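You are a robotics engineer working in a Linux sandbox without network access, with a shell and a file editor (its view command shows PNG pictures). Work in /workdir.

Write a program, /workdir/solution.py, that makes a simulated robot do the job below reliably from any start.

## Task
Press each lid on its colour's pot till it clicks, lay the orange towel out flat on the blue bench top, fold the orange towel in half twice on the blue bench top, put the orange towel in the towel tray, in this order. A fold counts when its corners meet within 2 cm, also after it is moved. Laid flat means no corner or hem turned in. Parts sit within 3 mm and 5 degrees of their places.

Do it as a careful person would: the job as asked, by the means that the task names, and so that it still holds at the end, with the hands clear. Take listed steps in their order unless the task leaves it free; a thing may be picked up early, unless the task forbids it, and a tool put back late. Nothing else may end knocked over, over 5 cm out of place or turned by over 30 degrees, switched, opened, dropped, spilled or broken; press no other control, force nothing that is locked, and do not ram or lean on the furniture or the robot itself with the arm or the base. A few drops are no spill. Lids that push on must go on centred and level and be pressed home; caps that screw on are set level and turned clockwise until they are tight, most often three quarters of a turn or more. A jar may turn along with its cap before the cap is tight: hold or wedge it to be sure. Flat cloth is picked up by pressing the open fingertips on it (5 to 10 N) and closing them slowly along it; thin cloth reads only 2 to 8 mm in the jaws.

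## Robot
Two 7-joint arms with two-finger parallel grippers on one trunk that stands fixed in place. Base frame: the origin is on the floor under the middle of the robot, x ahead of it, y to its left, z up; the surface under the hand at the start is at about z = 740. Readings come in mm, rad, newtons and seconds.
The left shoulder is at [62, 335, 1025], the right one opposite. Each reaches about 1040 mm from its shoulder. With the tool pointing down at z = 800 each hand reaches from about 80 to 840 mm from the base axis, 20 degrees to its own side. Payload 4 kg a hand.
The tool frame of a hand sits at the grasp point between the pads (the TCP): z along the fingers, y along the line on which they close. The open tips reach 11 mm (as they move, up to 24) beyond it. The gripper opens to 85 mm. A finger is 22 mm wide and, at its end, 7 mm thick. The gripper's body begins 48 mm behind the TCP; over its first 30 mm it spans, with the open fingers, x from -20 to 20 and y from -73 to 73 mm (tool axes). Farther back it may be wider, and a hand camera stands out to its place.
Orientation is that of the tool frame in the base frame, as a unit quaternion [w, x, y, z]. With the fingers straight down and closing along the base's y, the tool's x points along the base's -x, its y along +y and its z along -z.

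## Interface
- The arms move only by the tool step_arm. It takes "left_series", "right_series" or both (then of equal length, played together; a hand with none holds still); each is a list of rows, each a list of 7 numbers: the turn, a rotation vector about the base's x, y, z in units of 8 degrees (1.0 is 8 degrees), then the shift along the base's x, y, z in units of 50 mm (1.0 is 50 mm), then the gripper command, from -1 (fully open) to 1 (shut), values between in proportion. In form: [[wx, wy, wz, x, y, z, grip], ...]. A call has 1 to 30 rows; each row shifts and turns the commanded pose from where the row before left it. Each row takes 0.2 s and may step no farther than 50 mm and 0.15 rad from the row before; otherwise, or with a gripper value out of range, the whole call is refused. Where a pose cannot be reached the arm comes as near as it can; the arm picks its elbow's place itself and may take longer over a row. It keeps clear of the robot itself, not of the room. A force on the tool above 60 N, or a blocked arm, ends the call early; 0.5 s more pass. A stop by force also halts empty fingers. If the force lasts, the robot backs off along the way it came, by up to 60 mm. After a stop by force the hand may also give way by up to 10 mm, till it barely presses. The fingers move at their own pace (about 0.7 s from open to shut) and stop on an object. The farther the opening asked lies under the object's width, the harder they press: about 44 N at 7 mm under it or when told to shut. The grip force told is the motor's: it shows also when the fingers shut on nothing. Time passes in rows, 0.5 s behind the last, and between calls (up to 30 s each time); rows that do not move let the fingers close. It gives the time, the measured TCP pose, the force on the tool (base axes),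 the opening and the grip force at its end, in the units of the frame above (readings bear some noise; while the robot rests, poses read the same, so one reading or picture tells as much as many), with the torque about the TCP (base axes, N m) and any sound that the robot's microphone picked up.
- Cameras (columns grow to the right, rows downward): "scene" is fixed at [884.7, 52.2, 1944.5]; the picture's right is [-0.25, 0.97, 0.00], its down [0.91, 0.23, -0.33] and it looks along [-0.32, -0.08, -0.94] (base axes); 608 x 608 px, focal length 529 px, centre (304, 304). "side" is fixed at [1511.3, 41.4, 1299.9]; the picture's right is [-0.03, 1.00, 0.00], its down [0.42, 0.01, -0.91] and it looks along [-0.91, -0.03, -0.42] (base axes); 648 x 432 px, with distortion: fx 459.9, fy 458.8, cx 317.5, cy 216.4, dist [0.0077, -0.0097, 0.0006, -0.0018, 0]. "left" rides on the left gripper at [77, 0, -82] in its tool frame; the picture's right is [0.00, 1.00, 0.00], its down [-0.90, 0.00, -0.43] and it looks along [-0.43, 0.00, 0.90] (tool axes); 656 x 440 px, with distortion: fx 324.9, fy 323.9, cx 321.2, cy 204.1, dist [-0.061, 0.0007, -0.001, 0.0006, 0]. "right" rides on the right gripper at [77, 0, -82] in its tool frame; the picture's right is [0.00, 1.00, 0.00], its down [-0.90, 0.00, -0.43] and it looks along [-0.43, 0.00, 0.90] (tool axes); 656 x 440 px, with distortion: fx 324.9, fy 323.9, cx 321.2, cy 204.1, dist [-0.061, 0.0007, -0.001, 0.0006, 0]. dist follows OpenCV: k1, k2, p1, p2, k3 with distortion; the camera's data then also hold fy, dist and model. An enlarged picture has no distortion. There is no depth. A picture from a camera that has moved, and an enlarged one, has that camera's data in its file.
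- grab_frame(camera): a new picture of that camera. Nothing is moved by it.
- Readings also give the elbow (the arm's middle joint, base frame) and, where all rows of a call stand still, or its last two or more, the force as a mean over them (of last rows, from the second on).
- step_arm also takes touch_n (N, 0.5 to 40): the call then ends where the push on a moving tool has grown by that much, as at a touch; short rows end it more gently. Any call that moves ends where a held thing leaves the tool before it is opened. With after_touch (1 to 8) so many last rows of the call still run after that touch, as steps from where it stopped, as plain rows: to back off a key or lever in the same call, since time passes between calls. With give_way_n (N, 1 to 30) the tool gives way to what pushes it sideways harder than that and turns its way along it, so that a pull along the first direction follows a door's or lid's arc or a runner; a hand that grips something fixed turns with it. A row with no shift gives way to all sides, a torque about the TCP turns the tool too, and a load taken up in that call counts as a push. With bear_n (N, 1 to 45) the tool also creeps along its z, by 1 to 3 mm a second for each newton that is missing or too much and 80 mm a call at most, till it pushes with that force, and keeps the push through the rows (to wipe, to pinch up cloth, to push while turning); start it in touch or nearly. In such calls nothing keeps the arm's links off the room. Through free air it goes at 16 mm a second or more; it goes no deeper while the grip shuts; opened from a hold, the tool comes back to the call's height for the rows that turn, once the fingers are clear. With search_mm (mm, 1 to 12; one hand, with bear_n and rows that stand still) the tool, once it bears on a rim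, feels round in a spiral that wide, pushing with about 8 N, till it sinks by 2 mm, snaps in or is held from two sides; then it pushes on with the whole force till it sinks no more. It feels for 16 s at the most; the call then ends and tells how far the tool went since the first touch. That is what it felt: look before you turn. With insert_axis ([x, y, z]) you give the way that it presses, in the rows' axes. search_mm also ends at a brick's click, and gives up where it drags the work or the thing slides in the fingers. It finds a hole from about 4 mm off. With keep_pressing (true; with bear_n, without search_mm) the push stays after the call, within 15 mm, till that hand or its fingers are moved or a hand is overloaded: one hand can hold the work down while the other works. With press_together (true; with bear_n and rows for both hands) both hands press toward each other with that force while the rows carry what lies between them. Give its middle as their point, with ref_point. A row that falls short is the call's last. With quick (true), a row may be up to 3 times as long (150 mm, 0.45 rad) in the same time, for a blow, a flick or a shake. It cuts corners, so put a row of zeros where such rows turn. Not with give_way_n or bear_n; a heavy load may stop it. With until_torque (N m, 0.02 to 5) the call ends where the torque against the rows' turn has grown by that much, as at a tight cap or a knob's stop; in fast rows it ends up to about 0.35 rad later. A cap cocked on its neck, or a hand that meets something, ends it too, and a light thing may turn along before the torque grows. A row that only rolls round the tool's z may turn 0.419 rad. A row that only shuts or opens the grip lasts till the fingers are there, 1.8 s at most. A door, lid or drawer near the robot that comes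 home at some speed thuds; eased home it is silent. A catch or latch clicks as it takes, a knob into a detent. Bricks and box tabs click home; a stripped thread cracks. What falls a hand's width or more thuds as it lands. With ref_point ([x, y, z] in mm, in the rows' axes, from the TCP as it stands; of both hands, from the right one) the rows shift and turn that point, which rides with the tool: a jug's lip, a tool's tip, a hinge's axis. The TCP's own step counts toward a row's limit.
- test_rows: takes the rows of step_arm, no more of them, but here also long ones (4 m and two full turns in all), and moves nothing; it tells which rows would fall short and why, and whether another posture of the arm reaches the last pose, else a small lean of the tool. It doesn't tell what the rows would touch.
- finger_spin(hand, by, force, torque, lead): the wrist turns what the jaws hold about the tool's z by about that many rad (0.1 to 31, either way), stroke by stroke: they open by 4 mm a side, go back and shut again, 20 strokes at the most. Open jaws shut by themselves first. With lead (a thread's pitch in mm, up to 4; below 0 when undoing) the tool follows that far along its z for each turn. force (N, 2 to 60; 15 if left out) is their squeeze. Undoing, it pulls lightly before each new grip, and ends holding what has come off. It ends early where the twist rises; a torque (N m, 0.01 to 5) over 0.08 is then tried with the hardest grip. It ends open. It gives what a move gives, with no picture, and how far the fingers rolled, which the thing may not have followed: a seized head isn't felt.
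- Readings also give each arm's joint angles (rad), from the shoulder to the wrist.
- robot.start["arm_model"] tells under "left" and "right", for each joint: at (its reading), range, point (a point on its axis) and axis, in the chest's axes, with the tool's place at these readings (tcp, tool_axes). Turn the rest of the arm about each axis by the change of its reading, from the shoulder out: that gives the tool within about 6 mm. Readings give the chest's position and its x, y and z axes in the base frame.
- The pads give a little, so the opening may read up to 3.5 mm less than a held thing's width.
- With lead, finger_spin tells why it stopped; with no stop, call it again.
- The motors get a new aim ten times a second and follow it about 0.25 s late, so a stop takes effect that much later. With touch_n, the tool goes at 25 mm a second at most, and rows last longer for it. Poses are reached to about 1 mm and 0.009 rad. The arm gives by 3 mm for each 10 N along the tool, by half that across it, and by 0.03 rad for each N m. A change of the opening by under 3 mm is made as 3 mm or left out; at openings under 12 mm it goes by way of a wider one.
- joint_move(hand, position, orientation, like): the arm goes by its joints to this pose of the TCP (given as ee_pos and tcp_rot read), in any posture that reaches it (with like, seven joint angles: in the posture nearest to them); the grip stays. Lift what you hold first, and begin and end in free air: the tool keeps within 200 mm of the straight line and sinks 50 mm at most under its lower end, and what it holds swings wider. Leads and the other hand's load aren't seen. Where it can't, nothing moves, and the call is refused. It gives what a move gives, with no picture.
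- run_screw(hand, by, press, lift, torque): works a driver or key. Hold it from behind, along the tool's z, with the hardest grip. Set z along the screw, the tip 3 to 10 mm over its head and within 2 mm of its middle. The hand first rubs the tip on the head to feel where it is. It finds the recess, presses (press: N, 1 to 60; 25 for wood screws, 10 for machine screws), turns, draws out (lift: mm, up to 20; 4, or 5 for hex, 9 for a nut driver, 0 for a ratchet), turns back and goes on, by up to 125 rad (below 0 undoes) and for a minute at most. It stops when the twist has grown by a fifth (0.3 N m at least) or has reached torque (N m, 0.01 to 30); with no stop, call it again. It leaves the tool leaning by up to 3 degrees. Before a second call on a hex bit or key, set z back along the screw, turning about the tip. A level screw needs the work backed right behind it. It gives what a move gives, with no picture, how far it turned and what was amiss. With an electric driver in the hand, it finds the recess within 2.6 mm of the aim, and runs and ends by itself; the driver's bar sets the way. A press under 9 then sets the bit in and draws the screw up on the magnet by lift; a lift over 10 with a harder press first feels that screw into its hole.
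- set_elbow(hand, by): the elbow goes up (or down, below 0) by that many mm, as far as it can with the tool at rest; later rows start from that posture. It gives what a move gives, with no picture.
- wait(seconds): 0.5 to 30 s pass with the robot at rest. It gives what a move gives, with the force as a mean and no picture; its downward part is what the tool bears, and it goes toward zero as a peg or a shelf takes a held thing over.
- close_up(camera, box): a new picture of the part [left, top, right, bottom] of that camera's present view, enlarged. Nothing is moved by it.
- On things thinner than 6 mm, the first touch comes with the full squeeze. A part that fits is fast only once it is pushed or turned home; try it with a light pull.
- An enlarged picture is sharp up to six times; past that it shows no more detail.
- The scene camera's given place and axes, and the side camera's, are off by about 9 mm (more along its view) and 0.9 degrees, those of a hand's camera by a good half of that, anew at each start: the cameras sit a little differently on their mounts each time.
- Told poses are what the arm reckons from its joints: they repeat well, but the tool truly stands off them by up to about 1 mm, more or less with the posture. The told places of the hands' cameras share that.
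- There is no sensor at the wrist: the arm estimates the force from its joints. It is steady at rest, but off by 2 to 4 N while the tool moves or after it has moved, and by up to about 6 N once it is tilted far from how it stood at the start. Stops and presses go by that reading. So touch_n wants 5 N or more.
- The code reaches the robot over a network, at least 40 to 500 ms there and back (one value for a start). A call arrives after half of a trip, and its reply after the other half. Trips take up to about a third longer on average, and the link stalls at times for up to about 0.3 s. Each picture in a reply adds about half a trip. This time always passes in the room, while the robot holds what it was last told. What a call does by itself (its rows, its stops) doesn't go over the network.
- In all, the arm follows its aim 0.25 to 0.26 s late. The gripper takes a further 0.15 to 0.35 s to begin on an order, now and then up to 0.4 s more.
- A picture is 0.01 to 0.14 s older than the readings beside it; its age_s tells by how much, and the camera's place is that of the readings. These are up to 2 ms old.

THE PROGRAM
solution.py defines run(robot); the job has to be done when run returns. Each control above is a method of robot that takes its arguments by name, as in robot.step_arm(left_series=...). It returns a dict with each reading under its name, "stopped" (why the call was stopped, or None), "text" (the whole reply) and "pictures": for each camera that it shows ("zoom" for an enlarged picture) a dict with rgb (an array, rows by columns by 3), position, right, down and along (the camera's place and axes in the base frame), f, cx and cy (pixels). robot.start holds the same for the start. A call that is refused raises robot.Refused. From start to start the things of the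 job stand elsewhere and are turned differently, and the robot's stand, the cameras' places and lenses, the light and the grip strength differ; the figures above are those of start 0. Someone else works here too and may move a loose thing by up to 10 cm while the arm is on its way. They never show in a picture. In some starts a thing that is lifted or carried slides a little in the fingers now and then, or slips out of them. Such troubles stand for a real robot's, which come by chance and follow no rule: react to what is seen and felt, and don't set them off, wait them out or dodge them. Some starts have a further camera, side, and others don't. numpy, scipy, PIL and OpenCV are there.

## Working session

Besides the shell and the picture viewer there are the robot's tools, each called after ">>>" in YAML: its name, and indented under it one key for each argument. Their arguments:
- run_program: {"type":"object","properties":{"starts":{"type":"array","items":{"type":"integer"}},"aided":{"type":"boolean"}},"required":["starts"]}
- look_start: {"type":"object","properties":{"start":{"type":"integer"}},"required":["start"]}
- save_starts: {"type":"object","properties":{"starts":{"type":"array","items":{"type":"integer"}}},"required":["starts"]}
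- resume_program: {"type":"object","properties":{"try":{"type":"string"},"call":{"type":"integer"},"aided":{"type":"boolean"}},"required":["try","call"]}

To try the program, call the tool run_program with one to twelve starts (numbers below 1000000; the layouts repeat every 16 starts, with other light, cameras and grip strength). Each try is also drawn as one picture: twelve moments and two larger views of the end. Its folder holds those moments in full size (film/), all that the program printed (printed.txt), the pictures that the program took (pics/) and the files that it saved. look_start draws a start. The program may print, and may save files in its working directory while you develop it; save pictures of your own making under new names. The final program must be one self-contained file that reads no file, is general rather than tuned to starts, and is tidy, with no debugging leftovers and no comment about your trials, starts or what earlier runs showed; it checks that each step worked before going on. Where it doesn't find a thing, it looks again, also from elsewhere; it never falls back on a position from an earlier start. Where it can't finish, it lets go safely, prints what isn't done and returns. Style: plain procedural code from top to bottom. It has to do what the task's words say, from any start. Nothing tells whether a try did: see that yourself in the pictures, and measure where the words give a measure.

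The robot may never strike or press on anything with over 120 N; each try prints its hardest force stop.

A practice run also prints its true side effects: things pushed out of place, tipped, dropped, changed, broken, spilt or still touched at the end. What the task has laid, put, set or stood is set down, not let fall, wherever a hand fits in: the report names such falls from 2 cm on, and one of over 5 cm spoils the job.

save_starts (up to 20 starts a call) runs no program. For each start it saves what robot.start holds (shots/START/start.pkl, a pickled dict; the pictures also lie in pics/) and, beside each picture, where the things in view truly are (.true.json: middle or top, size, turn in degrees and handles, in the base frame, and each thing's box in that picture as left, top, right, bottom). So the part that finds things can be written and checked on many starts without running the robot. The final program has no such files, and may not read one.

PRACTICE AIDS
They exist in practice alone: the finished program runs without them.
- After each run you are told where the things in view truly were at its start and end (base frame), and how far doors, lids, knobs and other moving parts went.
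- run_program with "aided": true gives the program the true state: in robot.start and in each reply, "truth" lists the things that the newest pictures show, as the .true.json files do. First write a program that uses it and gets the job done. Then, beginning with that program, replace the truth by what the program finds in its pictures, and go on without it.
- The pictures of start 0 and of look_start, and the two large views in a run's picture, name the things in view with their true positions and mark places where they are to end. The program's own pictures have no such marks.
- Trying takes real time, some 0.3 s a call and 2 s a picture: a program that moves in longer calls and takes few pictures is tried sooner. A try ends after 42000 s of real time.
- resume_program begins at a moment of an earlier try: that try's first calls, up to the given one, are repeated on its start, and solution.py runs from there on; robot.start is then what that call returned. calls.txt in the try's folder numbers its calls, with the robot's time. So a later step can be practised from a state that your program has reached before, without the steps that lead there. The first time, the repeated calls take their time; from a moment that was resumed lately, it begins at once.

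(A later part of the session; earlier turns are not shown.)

```bash
cd /workdir; cat src/40_towelsight.py src/50_handling.py
```

```text
# ---------------------------------------------------------------- seeing the towel

TOWEL_LENGTH, TOWEL_WIDTH = 426.0, 294.0


def plan_of(view, z=BENCH + 2):
    """Where a view shows orange, where cloth (stripes included) and where bare ground, and the towel's outline."""
    rgb = redrawn(view, z)
    hsv = cv2.cvtColor(rgb, cv2.COLOR_RGB2HSV)
    orange = tinted(hsv, 19, 10, 0.45)
    if orange.any():
        hue, saturation, brightness = np.median(hsv[orange], axis=0)
        orange = tinted(hsv, hue, 7, max(0.45, 0.68 * saturation)) & (hsv[..., 2] > 0.33 * brightness)
    orange = cv2.morphologyEx(orange.astype(np.uint8), cv2.MORPH_OPEN, disc_kernel(2))
    cloth = cv2.morphologyEx(orange, cv2.MORPH_CLOSE, disc_kernel(9))
    cloth = cv2.morphologyEx(cloth, cv2.MORPH_OPEN, disc_kernel(3))
    return {"orange": orange, "cloth": cloth, "bare": (cloth == 0) & (hsv[..., 2] > 0.25),
            "rgb": rgb,  #dev
            "outline": largest_outline(cloth, 2500)}


def share(plan, layer, places):
    """The part of some places at which a layer of the plan is set."""
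    rows, columns = np.round(np.reshape(places, (-1, 2)) - PLAN_ORIGIN).astype(int).T
    return plan[layer][rows.clip(0, PLAN_SHAPE[0] - 1), columns.clip(0, PLAN_SHAPE[1] - 1)].mean()


def patch(origin, first, first_steps, second, second_steps):
    return [origin + a * first + b * second for a in first_steps for b in second_steps]


def evenly_spaced(outline):
    closed = np.vstack([outline, outline[:1]])
    closed[1:-1] = (closed[:-2] + closed[1:-1] + closed[2:]) / 3
    run = np.append(0, np.cumsum(np.linalg.norm(np.diff(closed, axis=0), axis=1)))
    return np.column_stack([np.interp(np.arange(0, run[-1]), run, closed[:, axis]) for axis in (0, 1)])


def fit_line(points):
    """A point on the line, its direction from the first point to the last, and the scatter about it."""
    middle = points.mean(0)
    along, across = np.linalg.svd(points - middle, full_matrices=False)[2]
    return middle, along * np.sign(along @ (points[-1] - points[0])), np.std(points @ across)


def crossing(start, first, end, second):
    """Where the line from `start` along `first` meets that from `end` along `second`."""
    return start + first * np.linalg.solve(np.column_stack([first, -second]), end - start)[0]


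def stripe_mismatch(plan, start, hem, side):
    """Near 0 where the cloth is plain along that hem and then shows one stripe running with it."""
    profile = np.array([share(plan, "orange", patch(start, hem, range(7, 45, 2), side, [way])) for way in range(60)])
    stripe = 18 + np.argmin(profile[18:56])
    return profile[stripe] + 1 - profile[5:stripe - 10].mean()


def corners_of(plan):
    """The points that stick out of the towel's outline, those most like a corner of its own first.

    Each has its tip, the directions of its hem and side, and a flaw: under 1 for a corner that is square,
    has straight edges, lies clear on the bench and shows the first stripe along its hem.
    """
    if len(plan["outline"]) == 0:
        return []
    points = evenly_spaced(plan["outline"])
    before, after = np.roll(points, 28, 0), np.roll(points, -28, 0)
    bulge = np.linalg.norm(points - (before + after) / 2, axis=1)
    corners = []
    for index in np.argsort(-bulge):
        if bulge[index] < 9:
            break
        nearby = np.take(bulge, range(index - 20, index + 21), mode="wrap")
        if bulge[index] < nearby.max() or not share(plan, "cloth", (before[index] + after[index]) / 2):
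            continue
        (start, first, wobble), (end, second, waver) = (
            fit_line(np.take(points, index + way * np.arange(7, 52), 0, mode="wrap")) for way in (1, -1))
        skew = abs(np.degrees(np.arccos(np.clip(first @ second, -1, 1))) - 90)
        tip = points[index]
        if skew < 40:
            tip = crossing(start, first, end, second)
        mismatch, hem, side = min(((stripe_mismatch(plan, tip, hem, side), hem, side)
                                   for hem, side in ((first, second), (second, first))), key=lambda fit: fit[0])
        around = patch(tip, hem, range(0, 41, 8), side, [-8]) + patch(tip, side, range(0, 41, 8), hem, [-8])
        flaws = [skew / 20, max(wobble, waver) / 2.2, length(tip - points[index]) / 9, mismatch / 0.5,
                 (1 - share(plan, "bare", around)) / 0.4, 1.5 * (tip[0] < state["near"] + 6)]
        corners.append({"tip": tip if length(tip - points[index]) < 9 else points[index], "hem": hem, "side": side,
                        "inward": unit(hem + side), "flaw": max(flaws), "woven": max(flaws) < 1.3})
        corners[-1]['flaws'] = np.round(flaws, 2)  #dev
    return sorted(corners, key=lambda corner: corner["flaw"])


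def hem_end(plan, corner):
    """Follows a hem from its corner along the outline; gives its other end, or None if too little of it is bare."""
    points = evenly_spaced(plan["outline"])
    start = np.argmin(np.linalg.norm(points - corner["tip"], axis=1))
    track = max((np.take(points, start + way * np.arange(350), 0, mode="wrap") for way in (1, -1)),
                key=lambda track: (track[40] - track[0]) @ corner["hem"])
    for end in range(60, 330):
        back = unit(track[end - 55] - track[end])
        if unit(track[end] - track[end + 12]) @ back < np.cos(np.radians(40)):
            break
    sense = np.sign(left_of(corner["hem"]) @ corner["side"])
    stretches = [(track[way], unit(track[way + 50] - track[way])) for way in range(20, end - 80, 20)]
    striped = [stripe_mismatch(plan, place, hem, sense * left_of(hem)) < 0.5 for place, hem in stretches]
    tip, side = track[end + 4], -sense * left_of(back)
    if not 215 < length(tip - corner["tip"]) < TOWEL_WIDTH + 14 or np.mean(striped) < 0.8:
        return None
    return {"tip": tip, "hem": back, "side": side, "inward": unit(back + side), "flaw": 2.0, "woven": True}


def bare_hems(plan):
    """The hems that lie open to the hands, the best first, each as its clean corner and its other end."""
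    corners = corners_of(plan)
    hems = []
    for corner in corners:
        end = hem_end(plan, corner) if corner["flaw"] < 1.2 else None
        if end:
            match = [other for other in corners if length(other["tip"] - end["tip"]) < 16 and other["flaw"] < 1]
            hems.append((corner, match[0] if match and match[0]["hem"] @ end["hem"] > 0.8 else end))
    return sorted(hems, key=lambda hem: 20 * (hem[0]["flaw"] + hem[1]["flaw"]) - length(hem[0]["tip"] - hem[1]["tip"]))


def shape_of(plan):
    """The four-sided figure that the towel's edges make.

    It has a centre, a long axis, sizes and corners; `gaps` tells how far the cloth stays short of each corner,
    `ends` how much the lengths of facing edges differ, and `stray` how crooked the worst edge is.
    """
    points = evenly_spaced(plan["outline"])
    centre, along, sizes = box_round(points)
    edges = []
    for outward, half in zip((along, left_of(along), -along, -left_of(along)), np.tile(sizes / 2, 2)):
        ahead, aside = (points - centre) @ outward, (points - centre) @ left_of(outward)
        abreast = np.abs(aside) < 0.7 * (sizes.sum() / 2 - half)
        on_edge = abreast & (ahead > min(half / 2, ahead[abreast].max() - 10))
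        edges.append(fit_line(points[on_edge][np.argsort(aside[on_edge])]))
    corners = np.array([crossing(*edge[:2], *following[:2]) for edge, following in zip(edges, edges[1:] + edges[:1])])
    lengths = np.linalg.norm(corners - np.roll(corners, -1, 0), axis=1).reshape(2, 2)
    shape = {"centre": corners.mean(0), "along": unit(corners[0] - corners[1] + corners[3] - corners[2]),
             "sizes": lengths.mean(0), "ends": np.ptp(lengths, axis=0), "corners": corners,
             "gaps": np.linalg.norm(points - corners[:, None], axis=2).min(1), "stray": max(edge[2] for edge in edges)}
    note('shape', np.round(shape['centre']), round(angle_of(shape['along'])), *[np.round(shape[k], 1) for k in ('sizes', 'ends', 'gaps', 'stray')])  #dev
    return shape


def on_stripe(plan, place, across):
    """The place moved along `across` onto the middle of the stripe beside it."""
    ways = np.arange(-20, 21)
    pale = [1.001 - share(plan, "orange", patch(place, across, [way], left_of(across), range(-10, 11, 2)))
            for way in ways]
    return place + across * np.average(ways, weights=pale)


def undisturbed(plan, hands):
    """Whether these hands' cameras see the towel where the plan has it."""
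    roomy = {"cloth": cv2.dilate(plan["cloth"], disc_kernel(12))}
    seen = [plan_of(snap(hand), BENCH + 4)["outline"] for hand in hands]
    note('undisturbed', [round(share(roomy, 'cloth', o), 3) if len(o) else None for o in seen])  #dev
    return all(len(outline) and share(roomy, "cloth", outline) > 0.95 for outline in seen)


def overview(distance=520.0, expected=None):
    """A plan of the whole towel, wherever it lies."""
    spots = [strip_place(*spot) for spot in ((230, 0), (230, 200), (230, -200), (430, 0), (230, 400), (230, -400))]
    for spot in spots if expected is None else [expected] + spots:
        for _ in range(3):
            plan = plan_of(look_down("left" if spot[1] > -120 else "right", spot, distance))
            if len(plan["outline"]) == 0:
                break
            seen = (plan["outline"].min(0) + plan["outline"].max(0)) / 2
            if abs(seen[1] - spot[1]) < 35 and abs(seen[0] - spot[0]) < 120:
                break
            spot = seen
        if len(plan["outline"]):
            report('overview')  #dev
            return plan
    raise Trouble("the towel was not found")


# ---------------------------------------------------------------- handling the towel
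#
# A grip is a place, the direction along which the fingers close there, and the direction in which the cloth is to
# lead off toward the other hand. Cloth buckles best along its weave, so the fingers close along an edge if one shows.

PINCH_OPENING = 40.0
NIP_OPENING = 24.0   # takes up only the top one of several layers
EASING = 14.0        # how far a new pinch is lifted before its thickness is read
HEM_INSET, SIDE_INSET = 28.0, 18.0   # how far in from the hem and from the side a corner is pinched


class Lost(Exception):
    """The towel is not held, or does not lie, as it should."""


def thickness(hand):
    return float(reading(hand, "gripper_width"))


def has_cloth(hand):
    return aim[hand][6] == 0 and thickness(hand) >= 0.8


def fingertips(hand):
    return aim[hand][:3] + tool_axes(aim[hand])[:, 2] * tip_reach(aim[hand][6])


def tips_pose(place, height, yaw, opening, lean):
    """The pose that has its fingertips over a place, their lowest edge that high above the bench."""
    at = pose(place, BENCH + height + 11 * np.sin(np.radians(length(lean))), yaw, opening, lean)
    return shifted(at, -tool_axes(at)[:, 2] * tip_reach(opening))


def level_pose(hand, place, height, yaw, opening, lean=(0, 0)):
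    """A pose with both fingertips equally high, as near that yaw and lean as the reach allows."""
    outward = bearing(hand, place)
    askew = wrap(yaw - outward, 180)
    for swivel in range(0, 91, 10):
        eased = np.sign(askew) * min(swivel, abs(askew))
        way = heading(outward + askew - eased)
        for tilt in sorted(range(-24, 25 + swivel // 3, 2), key=lambda tilt: abs(tilt - way @ lean)):
            at = tips_pose(place, height, yaw - eased, opening, tilt * way)
            if within_reach(hand, at) and within_reach(hand, shifted(at, [0, 0, 45])):
                return at
    raise Lost


def holding(hand, place, height, lead, lean=(0, 0)):
    """The pose that holds the pinched cloth over a place, leading off from the fingers along `lead`."""
    outward = bearing(hand, place)
    yaw = outward + 180 + np.clip(wrap(angle_of(lead) - state["twist"][hand] - outward - 180), -140, 140)
    for tilt in sorted(range(-30, 82, 2), key=abs):
        at = tips_pose(place, height, yaw, 0, lean + tilt * heading(outward))
        if within_reach(hand, at):
            break
    return at


def kept_apart(places, pose_for):
    """Poses over a place for each hand, leant apart as far as wrists and cameras need; a far hand leans least."""
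    for lean in range(0, 32, 2):
        toward = {hand: unit(places.get(OTHER[hand], place) - place) for hand, place in places.items()}
        poses = {hand: pose_for(hand, lean * min(1, 1 + way[0]) * way) for hand, way in toward.items()}
        wrists = [at[:3] - HAND_LENGTH * tool_axes(at)[:, 2] for at in poses.values()]
        cameras = [at[:3] + tool_axes(at) @ CAMERA_PLACE for at in poses.values()]
        if len(poses) == 1 or (length(wrists[0] - wrists[1]) > 240 and length(cameras[0] - cameras[1]) > 110):
            break
    return poses


def both_holding(middle, height, span, line=90.0):
    """Both hands either side of a place, `line` pointing from the right one to the left one."""
    places = {hand: middle + SIDE[hand] * heading(line) * span / 2 for hand in HANDS}
    return kept_apart(places, lambda hand, lean: holding(hand, places[hand], height, -SIDE[hand] * heading(line), lean))


def pinch_yaw(hand, place, closing, lead):
    """Of the two yaws that close the fingers along a direction, the one that leaves the wrist room to turn."""
    wanted = angle_of(lead) + 180 + 45 * SIDE[hand]
    middle = bearing(hand, place) + 180
    turn = wrap(wanted + wrap(angle_of(closing) + 90 - wanted, 180) - middle)
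    return middle + (turn if abs(turn) <= 118 else wrap(turn + 180))


def pressing_poses(grips, opening):
    """The poses that put the fingertips on the bench at these grips."""
    return kept_apart({hand: grip[0] for hand, grip in grips.items()},
                      lambda hand, lean: level_pose(hand, grips[hand][0], -2, pinch_yaw(hand, *grips[hand]), opening, lean))


def hover(poses, plan):
    """Brings the hands over these poses; tells whether the towel still lies as in the plan, if there is one."""
    if not all(travel(hand, shifted(at, [0, 0, 45]), height=at[2] + 90) for hand, at in poses.items()):
        raise Lost
    return plan is None or undisturbed(plan, poses)


def touch_down(poses, pile, plan=None):
    """Brings the fingertips down on cloth at most `pile` high, unless it has been moved; tells whether it did."""
    if not hover(poses, plan):
        return False
    move({hand: shifted(at, [0, 0, pile + 6]) for hand, at in poses.items()}, step=20)
    move(poses, step=5, touch_n=6)
    return True


def finger_rows(hands, opening, pace, drift=None):
    """Legs that open or shut the fingers by `pace` a row, their tips level; each hand shifts by its drift meanwhile."""
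    before = max(aim[hand][6] for hand in hands)
    legs = []
    for part in np.linspace(0, 1, round(abs(opening - before) / pace) + 1)[1:]:
        width = before + part * (opening - before)
        sink = tip_reach(before) - tip_reach(width)
        # Rows that also shift a little do not wait for the fingers, which then move evenly.
        legs.append({hand: shifted(aim[hand], sink * tool_axes(aim[hand])[:, 2]
                                   + part * np.append(drift[hand] if drift else (0.5, 0), 0), width) for hand in hands})
    return legs


def work_fingers(hands, opening, force, drift=None):
    """Opens or shuts the fingers slowly while they press on the cloth."""
    move({"rows": 2}, *finger_rows(hands, opening, 5, drift), bear_n=force)


def ease_up(grips):
    """Lifts new holds a little: the fingers only shut fully, and show what they have, once they are off the bench."""
    halfway, lifted = ({hand: shifted(aim[hand], [0, 0, part * EASING]) for hand in grips} for part in (0.5, 1))
    move(halfway, {"rows": 1}, lifted, {"rows": 1}, step=EASING / 4)
    for hand, (place, closing, lead) in grips.items():
        state["twist"][hand] = angle_of(lead) - aim[hand][5]
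        note('pinched', hand, np.round(place), 'w', thickness(hand), 'g', reading(hand, 'grasp_force'), 'lean', round(length(aim[hand][3:5])), 'twist', round(wrap(state['twist'][hand])))  #dev


def ease_down(hands):
    move({hand: shifted(aim[hand], [0, 0, -EASING]) for hand in hands}, step=EASING / 4)


def withdraw(hands):
    move({hand: shifted(aim[hand], -50 * tool_axes(aim[hand])[:, 2]) for hand in hands}, step=17)


def let_go(hands, opening=50.0):
    set_opening(hands, opening)
    withdraw(hands)


def undo_pinch(hands, opening):
    """Presses the pinched cloth on the bench again, and spreads it with the opening fingers."""
    ease_down(hands)
    work_fingers(hands, opening, 6)
    withdraw(hands)


def pinch(grips, pile, plan=None, opening=PINCH_OPENING):
    """Presses the open fingertips on the cloth and closes them along it; tells whether each hand holds a fold."""
    if not touch_down(pressing_poses(grips, opening), pile, plan):
        return False
    work_fingers(grips, 0, 9)
    ease_up(grips)
    if all(thickness(hand) > 1 for hand in grips):
        return True
    undo_pinch(grips, opening)
    return False


def smooth_out(strokes, pile):
    """Sets two fingertips down at a place and spreads them: one holds the cloth, the other wipes it outward."""
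    grips = {hand: (place + 6 * outward, outward, -outward) for hand, (place, outward) in strokes.items()}
    poses = pressing_poses(grips, 12)
    closing = {hand: heading(at[5] + 90) for hand, at in poses.items()}
    outward = {hand: way * np.sign(way @ strokes[hand][1]) for hand, way in closing.items()}
    touch_down({hand: shifted(at, [0, 0, 0, *(2 * outward[hand])]) for hand, at in poses.items()}, pile)
    work_fingers(strokes, 70, 7, {hand: 29 * way for hand, way in outward.items()})
    withdraw(strokes)
    report('smoothed')  #dev


def fingers_fit(place, closing):
    reach = PINCH_OPENING / 2 + 14
    return all(room_at(point) > 3 for point in patch(place, closing, (-reach, 0, reach), left_of(closing), (-13, 13)))


def corner_grip(corner, deep=False):
    """A grip at a point of the outline where the fingers have room, or None."""
    tip, hem, side, inward = (corner[part] for part in ("tip", "hem", "side", "inward"))
    grips = [(tip + depth * inward, heading(angle_of(inward) + turn), inward)
             for depth in (32, 44, 56) for turn in (0, 30, -30, 60, -60)]
    if corner["woven"] and deep:
        grips.insert(0, (tip + 60 * inward, side, inward))
    elif corner["woven"]:
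        grips[:0] = [(tip + (SIDE_INSET + more) * hem + (HEM_INSET + further) * side, side, hem)
                     for more, further in ((0, 0), (12, 0), (0, 12))]
    return next((grip for grip in grips if fingers_fit(*grip[:2])), None)


def take_corner(hand, corner, deep=False, first_opening=PINCH_OPENING):
    """Looks closely at a point of the outline and pinches it up; gives it as seen then, or None."""
    expected = corner["tip"]
    for opening in (first_opening, PINCH_OPENING):
        grip = corner_grip(corner, deep)
        if grip is None:
            return None
        turn = wrap(pinch_yaw(hand, *grip) - bearing(hand, grip[0]) - 180)
        plan = plan_of(look(hand, corner["tip"] + 10 * corner["inward"], BENCH, 250, np.clip(turn, -90, 90)))
        close = [seen for seen in corners_of(plan) if length(seen["tip"] - expected) < 45]
        note('examine', hand, np.round(corner['tip']), [(np.round(c['tip']), c['flaws']) for c in close])  #dev
        if close and close[0]["flaw"] < max(1, corner["flaw"]):
            corner = close[0]
        elif close:
            corner = dict(corner, tip=nearest([seen["tip"] for seen in close], expected, 45))
        grip = corner_grip(corner, deep)
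        if grip is None or not share(plan, "cloth", grip[0]):
            return None
        if pinch({hand: grip}, 14.0 if corner["flaw"] < 1 else 30.0, opening=opening):
            return corner
    return None


def carry(*legs, step=40.0):
    """Moves hands that hold the towel, and makes sure that they still do."""
    arrived = move(*legs, step=step)
    if not arrived or not all(has_cloth(hand) for hand in HANDS if any(hand in leg for leg in legs)):
        raise Lost


def held_line():
    """Middle, span and direction of the line from the right hand's fingertips to the left one's."""
    left, right = fingertips("left")[:2], fingertips("right")[:2]
    return (left + right) / 2, length(left - right), angle_of(left - right)


def hoist(to, height, span, line):
    """Lifts the towel with both hands till it hangs free, then takes it over a place."""
    middle, _, start = held_line()
    turn = wrap(line - start)
    carry({hand: leant_out(hand, shifted(aim[hand], [0, 0, 20])) for hand in HANDS}, step=10)
    carry(*[both_holding(middle + part ** 2 * (to - middle), 20 + min(1, 1.6 * part) * (height - 20), span,
                         start + part * turn) for part in np.linspace(0, 1, 9)[1:]], step=32)


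def tauten(middle, height, most):
    """Draws the hands apart till the cloth between them pulls; gives a span that keeps it nearly taut."""
    taut = not move(both_holding(middle, height, most), step=2.5, touch_n=8)
    span = held_line()[1] - 7 * taut
    note('taut', taut, round(span), reading('left', 'ft_force'), reading('right', 'ft_force'))  #dev
    return span


def laying_path(end, direction, hanging, last_height=5.0):
    """Places and heights for a hold that lets hanging cloth touch down trailing, and lays it out up to `end`."""
    stations = [(1.25 * hanging + 70, hanging + 7), (hanging + 10, hanging - 18), (hanging - 40, hanging - 38),
                (40, 28), (0, last_height)]
    return [(end - way * direction, height) for way, height in stations]


def put_down():
    """Lowers whatever the hands still hold onto the free strip of bench and lets go of it."""
    holders = [hand for hand in HANDS if has_cloth(hand)]
    if len(holders) == 2:
        move(both_holding(strip_place(330), 330, min(held_line()[1], 240)))
    for hand in HANDS:
        if hand not in holders[:1] and length(aim[hand][:3] - rest_pose(hand)[:3]) > 30:
            let_go([hand])
            park(hand)
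    for hand in holders[:1]:
        lead = (0, -SIDE[hand])
        move({hand: leant_out(hand, shifted(aim[hand], [0, 0, max(0.0, 930 - aim[hand][2])]))},
             {hand: holding(hand, strip_place(400), 420, lead)}, {hand: holding(hand, strip_place(130), 20, lead), "step": 30})
        let_go([hand])
```

```bash
cd /workdir; cat src/60_spread.py src/70_fold.py src/90_run.py dev/expA.py
```

```text
# ---------------------------------------------------------------- laying it out flat

HEM_SPAN = TOWEL_WIDTH - 2 * SIDE_INSET   # between two holds on the corners of a hem
HEM_DROP = TOWEL_LENGTH - HEM_INSET - 8   # how far the towel hangs down from them
CLEAN = 0.8                               # the most flaw that a corner may have to be trusted as one of the towel's own


def hand_for(corner):
    """The hand that, holding this corner, has the hem hanging on the robot's side of its fingers."""
    return "left" if left_of(corner["hem"]) @ corner["side"] > 0 else "right"


def can_pinch(hand, corner):
    try:
        pressing_poses({hand: corner_grip(corner)}, PINCH_OPENING)
    except Lost:
        return False
    return True


def take_hold(plan, stacked, skip):
    """Pinches the towel at its best corner after `skip` of them; gives the hand, and whether that corner is clean."""
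    corners = [corner for corner in corners_of(plan) if corner_grip(corner)]
    for corner in (corners[skip:] + corners[:skip])[:4]:
        fitting = hand_for(corner) if corner["woven"] else "left" if corner["inward"][1] < 0 else "right"
        hand = fitting if can_pinch(fitting, corner) else OTHER[fitting]
        park(OTHER[hand])
        taken = take_corner(hand, corner, first_opening=PINCH_OPENING if corner["woven"] and not stacked else NIP_OPENING)
        if taken:
            return hand, taken["flaw"] < CLEAN and hand_for(taken) == hand
    raise Lost


def trail_out(hand):
    """Hangs the towel from a hand and trails it out on the bench; gives the corners at its end, the best first."""
    side = SIDE[hand]
    rise = leant_out(hand, shifted(aim[hand], [0, 0, max(0.0, 930 - aim[hand][2])]))
    carry({hand: rise}, {hand: holding(hand, strip_place(210, -side * 140), 530, (0, -side))}, {"rows": 3})
    carry({hand: holding(hand, strip_place(210, side * 120), 270, (0, -side))},
          {hand: holding(hand, strip_place(210, side * 225), 150, (0, -side))}, step=30)
    expected = strip_place(210, -side * 60)
    plan = plan_of(look(OTHER[hand], expected, BENCH, 400, side * 90 - bearing(OTHER[hand], expected)))
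    trailing = [corner for corner in corners_of(plan)
                if length(corner["tip"] - fingertips(hand)[:2]) > 215 and side * corner["inward"][1] > -0.2]
    note('trailing', [(np.round(c['tip']), c['flaws']) for c in trailing])  #dev
    return sorted(trailing, key=lambda corner: 40 * np.clip(corner["flaw"], 1, 2) + side * corner["tip"][1])


def leave_lying(hand):
    """Lowers a hold to the bench and lets go, without disturbing the rest of the towel."""
    park(OTHER[hand])
    place = np.clip(fingertips(hand)[:2], strip_place(0, -160), strip_place(600, 160))
    move({hand: holding(hand, place, 15, (0, -SIDE[hand]))}, step=30)
    let_go([hand])


def lay_as_triangle(keeper):
    """Lays the towel down from two opposite ends and lets go of one; the corners between point to the robot."""
    free, side = OTHER[keeper], SIDE[keeper]
    span = np.clip(held_line()[1] - 10, 240, 320)
    carry(both_holding(strip_place(200), 280, span), both_holding(strip_place(150), 390, span))
    span = tauten(strip_place(150), 390, 390)
    carry(both_holding(strip_place(20), 330, span), {"rows": 2}, step=25)
    side_view()  #dev
    aside = next((side * way for way in range(-20, 90, 10)
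                  if room_at(strip_place(360, side * (way - span / 2))) > 60), side * 90)
    carry(both_holding(strip_place(125), 215, span), both_holding(strip_place(320, aside), 72, span),
          both_holding(strip_place(360, aside), 68, span), step=26)
    carry({free: holding(free, strip_place(360, aside - side * (span / 2 - 15)), 20, (0, side))}, step=20)
    let_go([free])
    raise_elbow(keeper)


def take_other_end_of_hem(keeper):
    """Looks for the corner whose hem runs to the hand that holds the triangle, and pinches it with the other."""
    free, held = OTHER[keeper], fingertips(keeper)[:2]
    corners = corners_of(plan_of(look(free, held - [200, SIDE[keeper] * 150], BENCH, 380)))
    note('peaks', keeper, np.round(held), [(np.round(c['tip']), round(float(c['flaw']), 1), round(c['hem'] @ unit(held - c['tip']), 2), round(length(held - c['tip']))) for c in corners])  #dev
    for corner in corners:
        to_keeper = held - corner["tip"]
        if corner["woven"] and corner["hem"] @ unit(to_keeper) > 0.88 and 185 < length(to_keeper) < HEM_SPAN + 4:
            return take_corner(free, corner) is not None
    return False


def take_hem_by_triangle(plan, stacked, skip):
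    """Tries to get hold of both ends of a hem of the crumpled towel; where it cannot, it leaves cleaner corners bare."""
    keeper, trusted = take_hold(plan, stacked, skip)
    trailing = trail_out(keeper)
    trusted = trusted and thickness(keeper) < 3.5
    note('keeper', keeper, trusted, thickness(keeper), [round(float(c['flaw']), 1) for c in trailing])  #dev
    if trusted or all(corner["flaw"] >= CLEAN for corner in trailing):
        if any(take_corner(OTHER[keeper], corner, deep=trusted) for corner in trailing[:2]):
            lay_as_triangle(keeper)
            if take_other_end_of_hem(keeper):
                return True
    leave_lying(keeper)
    return False


def take_bare_hem(ends):
    """Pinches both ends of a hem at once; tells whether it has them."""
    left, right = sorted(ends, key=lambda end: -end["tip"][1] - 0.15 * SIDE[hand_for(end)] * TOWEL_WIDTH / 2)
    return pinch({"left": corner_grip(left), "right": corner_grip(right)}, 24)


def lay_from_hem():
    """Lays the towel down toward the robot, till the held hem is past the bench's edge and can fall open there."""
    span = np.clip(held_line()[1], 200, HEM_SPAN - 8)
    hoist(strip_place(300), HEM_DROP + 45, span, 90)
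    span = tauten(strip_place(300), HEM_DROP + 45, HEM_SPAN)
    path = laying_path(strip_place(-24), heading(180), HEM_DROP)
    carry(both_holding(path[0][0], HEM_DROP + 30, span), both_holding(*path[0], span), {"rows": 2}, step=25)
    side_view()  #dev
    beyond = strip_place(max(-50, 212 - state["near"]))
    carry(*[both_holding(*station, span) for station in path[1:-1]], both_holding(beyond, 12, span), step=24)
    report('laid')  #dev
    let_go(HANDS)


def hangs_over_edge(outline):
    """Whether the towel lies open across the bench's near edge."""
    at_edge = outline[outline[:, 0] < state["near"] + 12]
    far_end = outline[outline[:, 0] > outline[:, 0].max() - 70]
    return len(at_edge) > 0 and np.ptp(at_edge[:, 1]) > 200 and np.ptp(far_end[:, 1]) > 250


def front():
    """How far in from the near edge the hands can work on a hem."""
    return max(28, 315 - state["near"])


def draw_in(plan):
    """Presses the shut fingertips on the towel's far end and slides it till all of it is on the bench."""
    shape = shape_of(plan)
    far = shape["corners"][np.argsort(shape["corners"][:, 0])[2:]]
    across = unit(far[0] - far[1]) * np.sign(far[0][1] - far[1][1])
    start, goal = far.mean(0) + 75 * left_of(across), strip_place(front() + TOWEL_LENGTH - 75)

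    def pressing(part):
        way = unit(across + part * (heading(90) - across))
        return {hand: level_pose(hand, start + part * (goal - start) + SIDE[hand] * 122 * way, -2, 180, 0) for hand in HANDS}

    touch_down(pressing(0), 12)
    move({"rows": 2}, *[{hand: shifted(at, [0, 0, 2]) for hand, at in pressing(part).items()}
                        for part in np.linspace(0.1, 1, 10)], step=16, bear_n=7)
    withdraw(HANDS)


def lies_flat(shape):
    """Whether the towel shows its full size, straight edges and all four corners."""
    full_size = np.all(shape["sizes"] > [TOWEL_LENGTH - 6, TOWEL_WIDTH - 15])
    return full_size and shape["ends"].max() < 11 and shape["gaps"].max() < 9 and shape["stray"] < 2.5


def nearly_flat(shape):
    return np.all(shape["sizes"] > [TOWEL_LENGTH - 70, TOWEL_WIDTH - 14]) and shape["stray"] < 4.2


def smooth_corners(shape):
    """Wipes out the corners that are curled or turned in, and the near hem if that is folded back."""
    along, folded_back = shape["along"], TOWEL_LENGTH - shape["sizes"][0]
    for end in (-1, 1):
        strokes = {}
        for corner, gap in zip(shape["corners"], shape["gaps"]):
            side = np.sign((corner - shape["centre"]) @ left_of(along))
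            hand, outward = "left" if side > 0 else "right", unit(end * along + side * left_of(along))
            if end * (corner - shape["centre"]) @ along < 0:
                continue
            if end < 0 and folded_back > 12:
                strokes[hand] = (corner + (folded_back + 26) * along - side * 30 * left_of(along), -along)
            elif gap > 6:
                strokes[hand] = (corner - max(70, 2 * gap + 26) * outward, outward)
        note('strokes', end, list(strokes))  #dev
        if strokes:
            for hand in set(HANDS) - set(strokes):
                park(hand)
            smooth_out(strokes, 14)


def spread_towel(stacked):
    """Lays the towel out flat, choosing each move by how it lies; gives its plan.

    `stacked` tells that it may still be folded, so that what looks like a corner is several of them.
    """
    draws = wipes = hem_grasps = losses = 0
    while True:
        plan = overview()
        shape = shape_of(plan)
        if lies_flat(shape):
            return plan
        stacked = stacked and not nearly_flat(shape)
        hems = [hem for hem in bare_hems(plan) if all(corner_grip(end) for end in hem)]
        try:
            if hangs_over_edge(plan["outline"]) and draws < 2 and not stacked:
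                note('ACTION draw')  #dev
                draws += 1
                draw_in(plan)
            elif nearly_flat(shape) and wipes < 1:
                note('ACTION smooth')  #dev
                wipes += 1
                smooth_corners(shape)
            elif state["reply"]["time"] > state["deadline"]:
                raise Trouble("the towel could not be laid out flat in time")
            else:
                note('ACTION', hem_grasps, [[(np.round(c['tip']), round(float(c['flaw']), 1)) for c in hem] for hem in hems])  #dev
                if hems and hem_grasps < 3 and not stacked:
                    hem_grasps += 1
                    held = take_bare_hem(hems[-1 if nearly_flat(shape) else 0])
                else:
                    hem_grasps = 0
                    held = take_hem_by_triangle(plan, stacked, losses % 3)
                stacked, losses = False, 0
                if held:
                    lay_from_hem()
                    draws = wipes = 0
        except Lost:
            note('LOST', __import__('traceback').format_exc().split('File')[-2:])  #dev
            losses += 1
            put_down()


# ---------------------------------------------------------------- folding it and putting it away

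FOLDED_ONCE = np.array([TOWEL_WIDTH, TOWEL_LENGTH / 2])
FOLDED_TWICE = np.array([TOWEL_LENGTH / 2, TOWEL_WIDTH / 2])
FOLDED_DROP = TOWEL_WIDTH / 2 - 22   # how far the towel hangs down from a hold on its last crease
GRIP_MARGIN = 20.0                   # between a hold on a crease and the towel's edge
TOWEL_TIME = 850.0                   # seconds after which no fresh attempt at the towel is begun

# Two ways to leave a crease, as steps outward, upward and in the opening: tipping its ridge over, or letting it sink.
TIPPING = ((5, 0, 10), (10, 1, 20), (15, 2, 30), (22, 5, 30), (29, 9, 30), (34, 16, 30), (36, 32, 30), (36, 60, 30))
SINKING = ((3, 0, 10), (6, 1, 20), (8, 2, 30), (8, 10, 30), (8, 30, 30), (8, 55, 30))


def neatly_folded(shape, sizes):
    """Whether the layers lie on each other so well that they cover hardly more than one of them does."""
    excess = shape["sizes"] - sizes
    return -18 < excess.min() and excess.max() < 10 and max(*shape["ends"], *shape["gaps"]) < 13 and shape["stray"] < 4


def grips_along(middle, line, size):
    """A grip at either end of a line across the towel."""
    return {hand: (middle + SIDE[hand] * line * (size / 2 - GRIP_MARGIN), left_of(line), -SIDE[hand] * line)
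            for hand in HANDS}


def holds_all_layers():
    """The left hand holds where the first fold joins the layers; the right one, at the hems, needs them all."""
    return 1 < thickness("left") < 9 and 3.3 < thickness("right") < 9


def leave_crease(outward, steps):
    move(*[{hand: leant_out(hand, shifted(aim[hand], [*(way * outward), rise], opening)) for hand in HANDS}
           for way, rise, opening in steps])
    report('released')  #dev


def lay_folded(path, line):
    """Lifts the pinched crease till the halves hang together, and lays them out along a path."""
    span = held_line()[1]
    hoist(path[0][0], path[0][1] + 18, span, line)
    report('hanging')  #dev
    carry(both_holding(*path[0], span, line), {"rows": 3}, step=20)
    side_view()  #dev
    carry(*[both_holding(*station, span, line) for station in path[1:]], step=20)
    report('laid')  #dev


def fold_across(plan):
    """Folds the flat towel hem to hem, with the crease away from the robot; gives its plan."""
    for _ in range(3):
        shape = shape_of(plan)
        if not lies_flat(shape):
            break
        grips = grips_along(shape["centre"], left_of(shape["along"]), TOWEL_WIDTH)
        grips = {hand: (on_stripe(plan, place, closing), closing, lead) for hand, (place, closing, lead) in grips.items()}
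        if pinch(grips, 8, plan):
            crease = strip_place(max(232, 560 - state["near"]))
            lay_folded(laying_path(crease, heading(0), TOWEL_LENGTH / 2 - 8), 90)
            leave_crease(heading(0), TIPPING)
            return overview(430, crease - [100, 0])
        plan = overview()
    raise Lost


def pinch_both_layers(grips, plan):
    """Pinches up a ridge, then takes it again lower down to get the lower layer too; tells whether it has both."""
    if not pinch(grips, 10, plan):
        return False
    set_opening(HANDS, PINCH_OPENING + 4)
    move(pressing_poses(grips, PINCH_OPENING + 4), step=5, touch_n=6)
    work_fingers(HANDS, 0, 7)
    ease_up(grips)
    if holds_all_layers():
        return True
    undo_pinch(HANDS, 2 * PINCH_OPENING)
    return False


def fold_again(plan):
    """Folds the doubled towel side to side, with the crease to the right; gives its plan."""
    for _ in range(4):
        shape = shape_of(plan)
        if not neatly_folded(shape, FOLDED_ONCE):
            break
        line = left_of(shape["along"]) * np.sign(left_of(shape["along"])[0])
        if pinch_both_layers(grips_along(shape["centre"], line, FOLDED_ONCE[1]), plan):
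            crease = np.array([shape["centre"][0], state["middle"] - 20])
            lay_folded(laying_path(crease, heading(-90), FOLDED_DROP, 20), 0)
            leave_crease(heading(-90), SINKING)
            return overview(400, crease + [0, 50])
        plan = overview(430, shape["centre"])
    raise Lost


def grip_crease(grips, plan):
    """Takes the roll that the last crease makes by its faces, without pressing; tells whether it has all layers."""
    poses = {hand: shifted(at, [0, 0, 9]) for hand, at in pressing_poses(grips, PINCH_OPENING).items()}
    if not hover(poses, plan):
        return False
    move(poses, step=10)
    move(*finger_rows(HANDS, 0, 8), {"rows": 2})
    ease_up(grips)
    if holds_all_layers():
        return True
    ease_down(HANDS)
    let_go(HANDS, PINCH_OPENING)
    return False


def lay_in_tray():
    """Lowers the hanging towel just inside the tray's left wall, and lays it out across from there."""
    centre, along, _ = state["tray"]
    span, line, across = held_line()[1], angle_of(along), left_of(along)
    hoist(centre + 92 * across, FOLDED_DROP + 62, span, line)
    report('hanging')  #dev
    carry({"rows": 2}, both_holding(centre + 92 * across, FOLDED_DROP + 10, span, line), step=20)
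    side_view()  #dev
    stations = ((42, FOLDED_DROP - 14), (15, FOLDED_DROP - 34), (-18, 64), (-38, 36), (-60, 24))
    carry(*[both_holding(centre + way * across, height, span, line) for way, height in stations], step=15)
    report('laid')  #dev
    leave_crease(-across, SINKING)
    move({hand: leant_out(hand, shifted(aim[hand], -110 * tool_axes(aim[hand])[:, 2])) for hand in HANDS})


def put_in_tray(plan):
    """Takes the folded towel by its last crease into the tray, and checks that it lies there as neatly."""
    find_tray([state["tray"][0]] + tray_spots())
    for _ in range(4):
        shape = shape_of(plan)
        if not neatly_folded(shape, FOLDED_TWICE):
            break
        crease = shape["centre"] - (shape["sizes"][1] / 2 - 10) * left_of(shape["along"])
        if grip_crease(grips_along(crease, shape["along"], FOLDED_TWICE[0]), plan):
            lay_in_tray()
            shape = shape_of(overview(400, state["tray"][0]))
            if neatly_folded(shape, FOLDED_TWICE) and max(outside("tray", corner) for corner in shape["corners"]) < 0:
                return
            break
        plan = overview(400, shape["centre"])
    raise Lost


def see_to_towel():
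    """Spreads, folds and puts away the towel, beginning again wherever a step has gone wrong."""
    find_free_strip()
    state["deadline"] = state["reply"]["time"] + TOWEL_TIME
    for attempt in range(5):
        plan = spread_towel(stacked=attempt > 0)
        note('STAGE flat')  #dev
        try:
            plan = fold_across(plan)
            note('STAGE fold1')  #dev
            plan = fold_again(plan)
            note('STAGE fold2')  #dev
            put_in_tray(plan)
            note('STAGE tray')  #dev
            return
        except Lost:
            note('LOST', __import__('traceback').format_exc().split('File')[-2:])  #dev
            put_down()
    raise Trouble("the towel did not come out neatly folded")


def run(robot):
    robot = Trace(robot); globals()['note'] = robot.note  #dev
    take_over(robot)
    steps = [(cap_pots, "pressing all lids on"), (see_to_towel, "spreading and folding the towel and putting it in the tray")]
    try:
        while steps:
            steps[0][0]()
            del steps[0]
        print("The lids are on, and the towel lies folded in the tray.")
    except Trouble as trouble:
        print(f"Stopped, as {trouble}. Not done:", "; ".join(words for _, words in steps))
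    for hand in HANDS:
        park(hand)


def side_view():  #dev
    if 'side' in state["robot"].start["pictures"]: state["robot"].grab_frame(camera="side")  #dev
def report(tag):  #dev
    for t in state['reply'].get('truth', []):  #dev
        if t['name'] == 'orange towel':  #dev
            o = np.array(t['own_corners']); d = lambda i, j: round(length(o[i] - o[j]))  #dev
            note('REPORT', tag, 'hems', d(0, 1), d(3, 2), 'sides', d(0, 3), d(1, 2), 'diag', d(0, 2), d(1, 3), 'top', t['top_z'], 'open', t['lies_open'], np.round(o - [0, 0, 740]).astype(int).tolist())  #dev
TOWEL_TIME = 170
def run(robot):
    robot = Trace(robot); globals()['note'] = robot.note
    take_over(robot); raise_elbow('right'); note('elbow',reading('right','elbow')); state['inject'] = 1.8
    for step in (cap_pots, see_to_towel):
        try: step(); print('done', step.__name__)
        except Trouble as t: print('TROUBLE', t); park('right')
    for hand in HANDS: park(hand)
```

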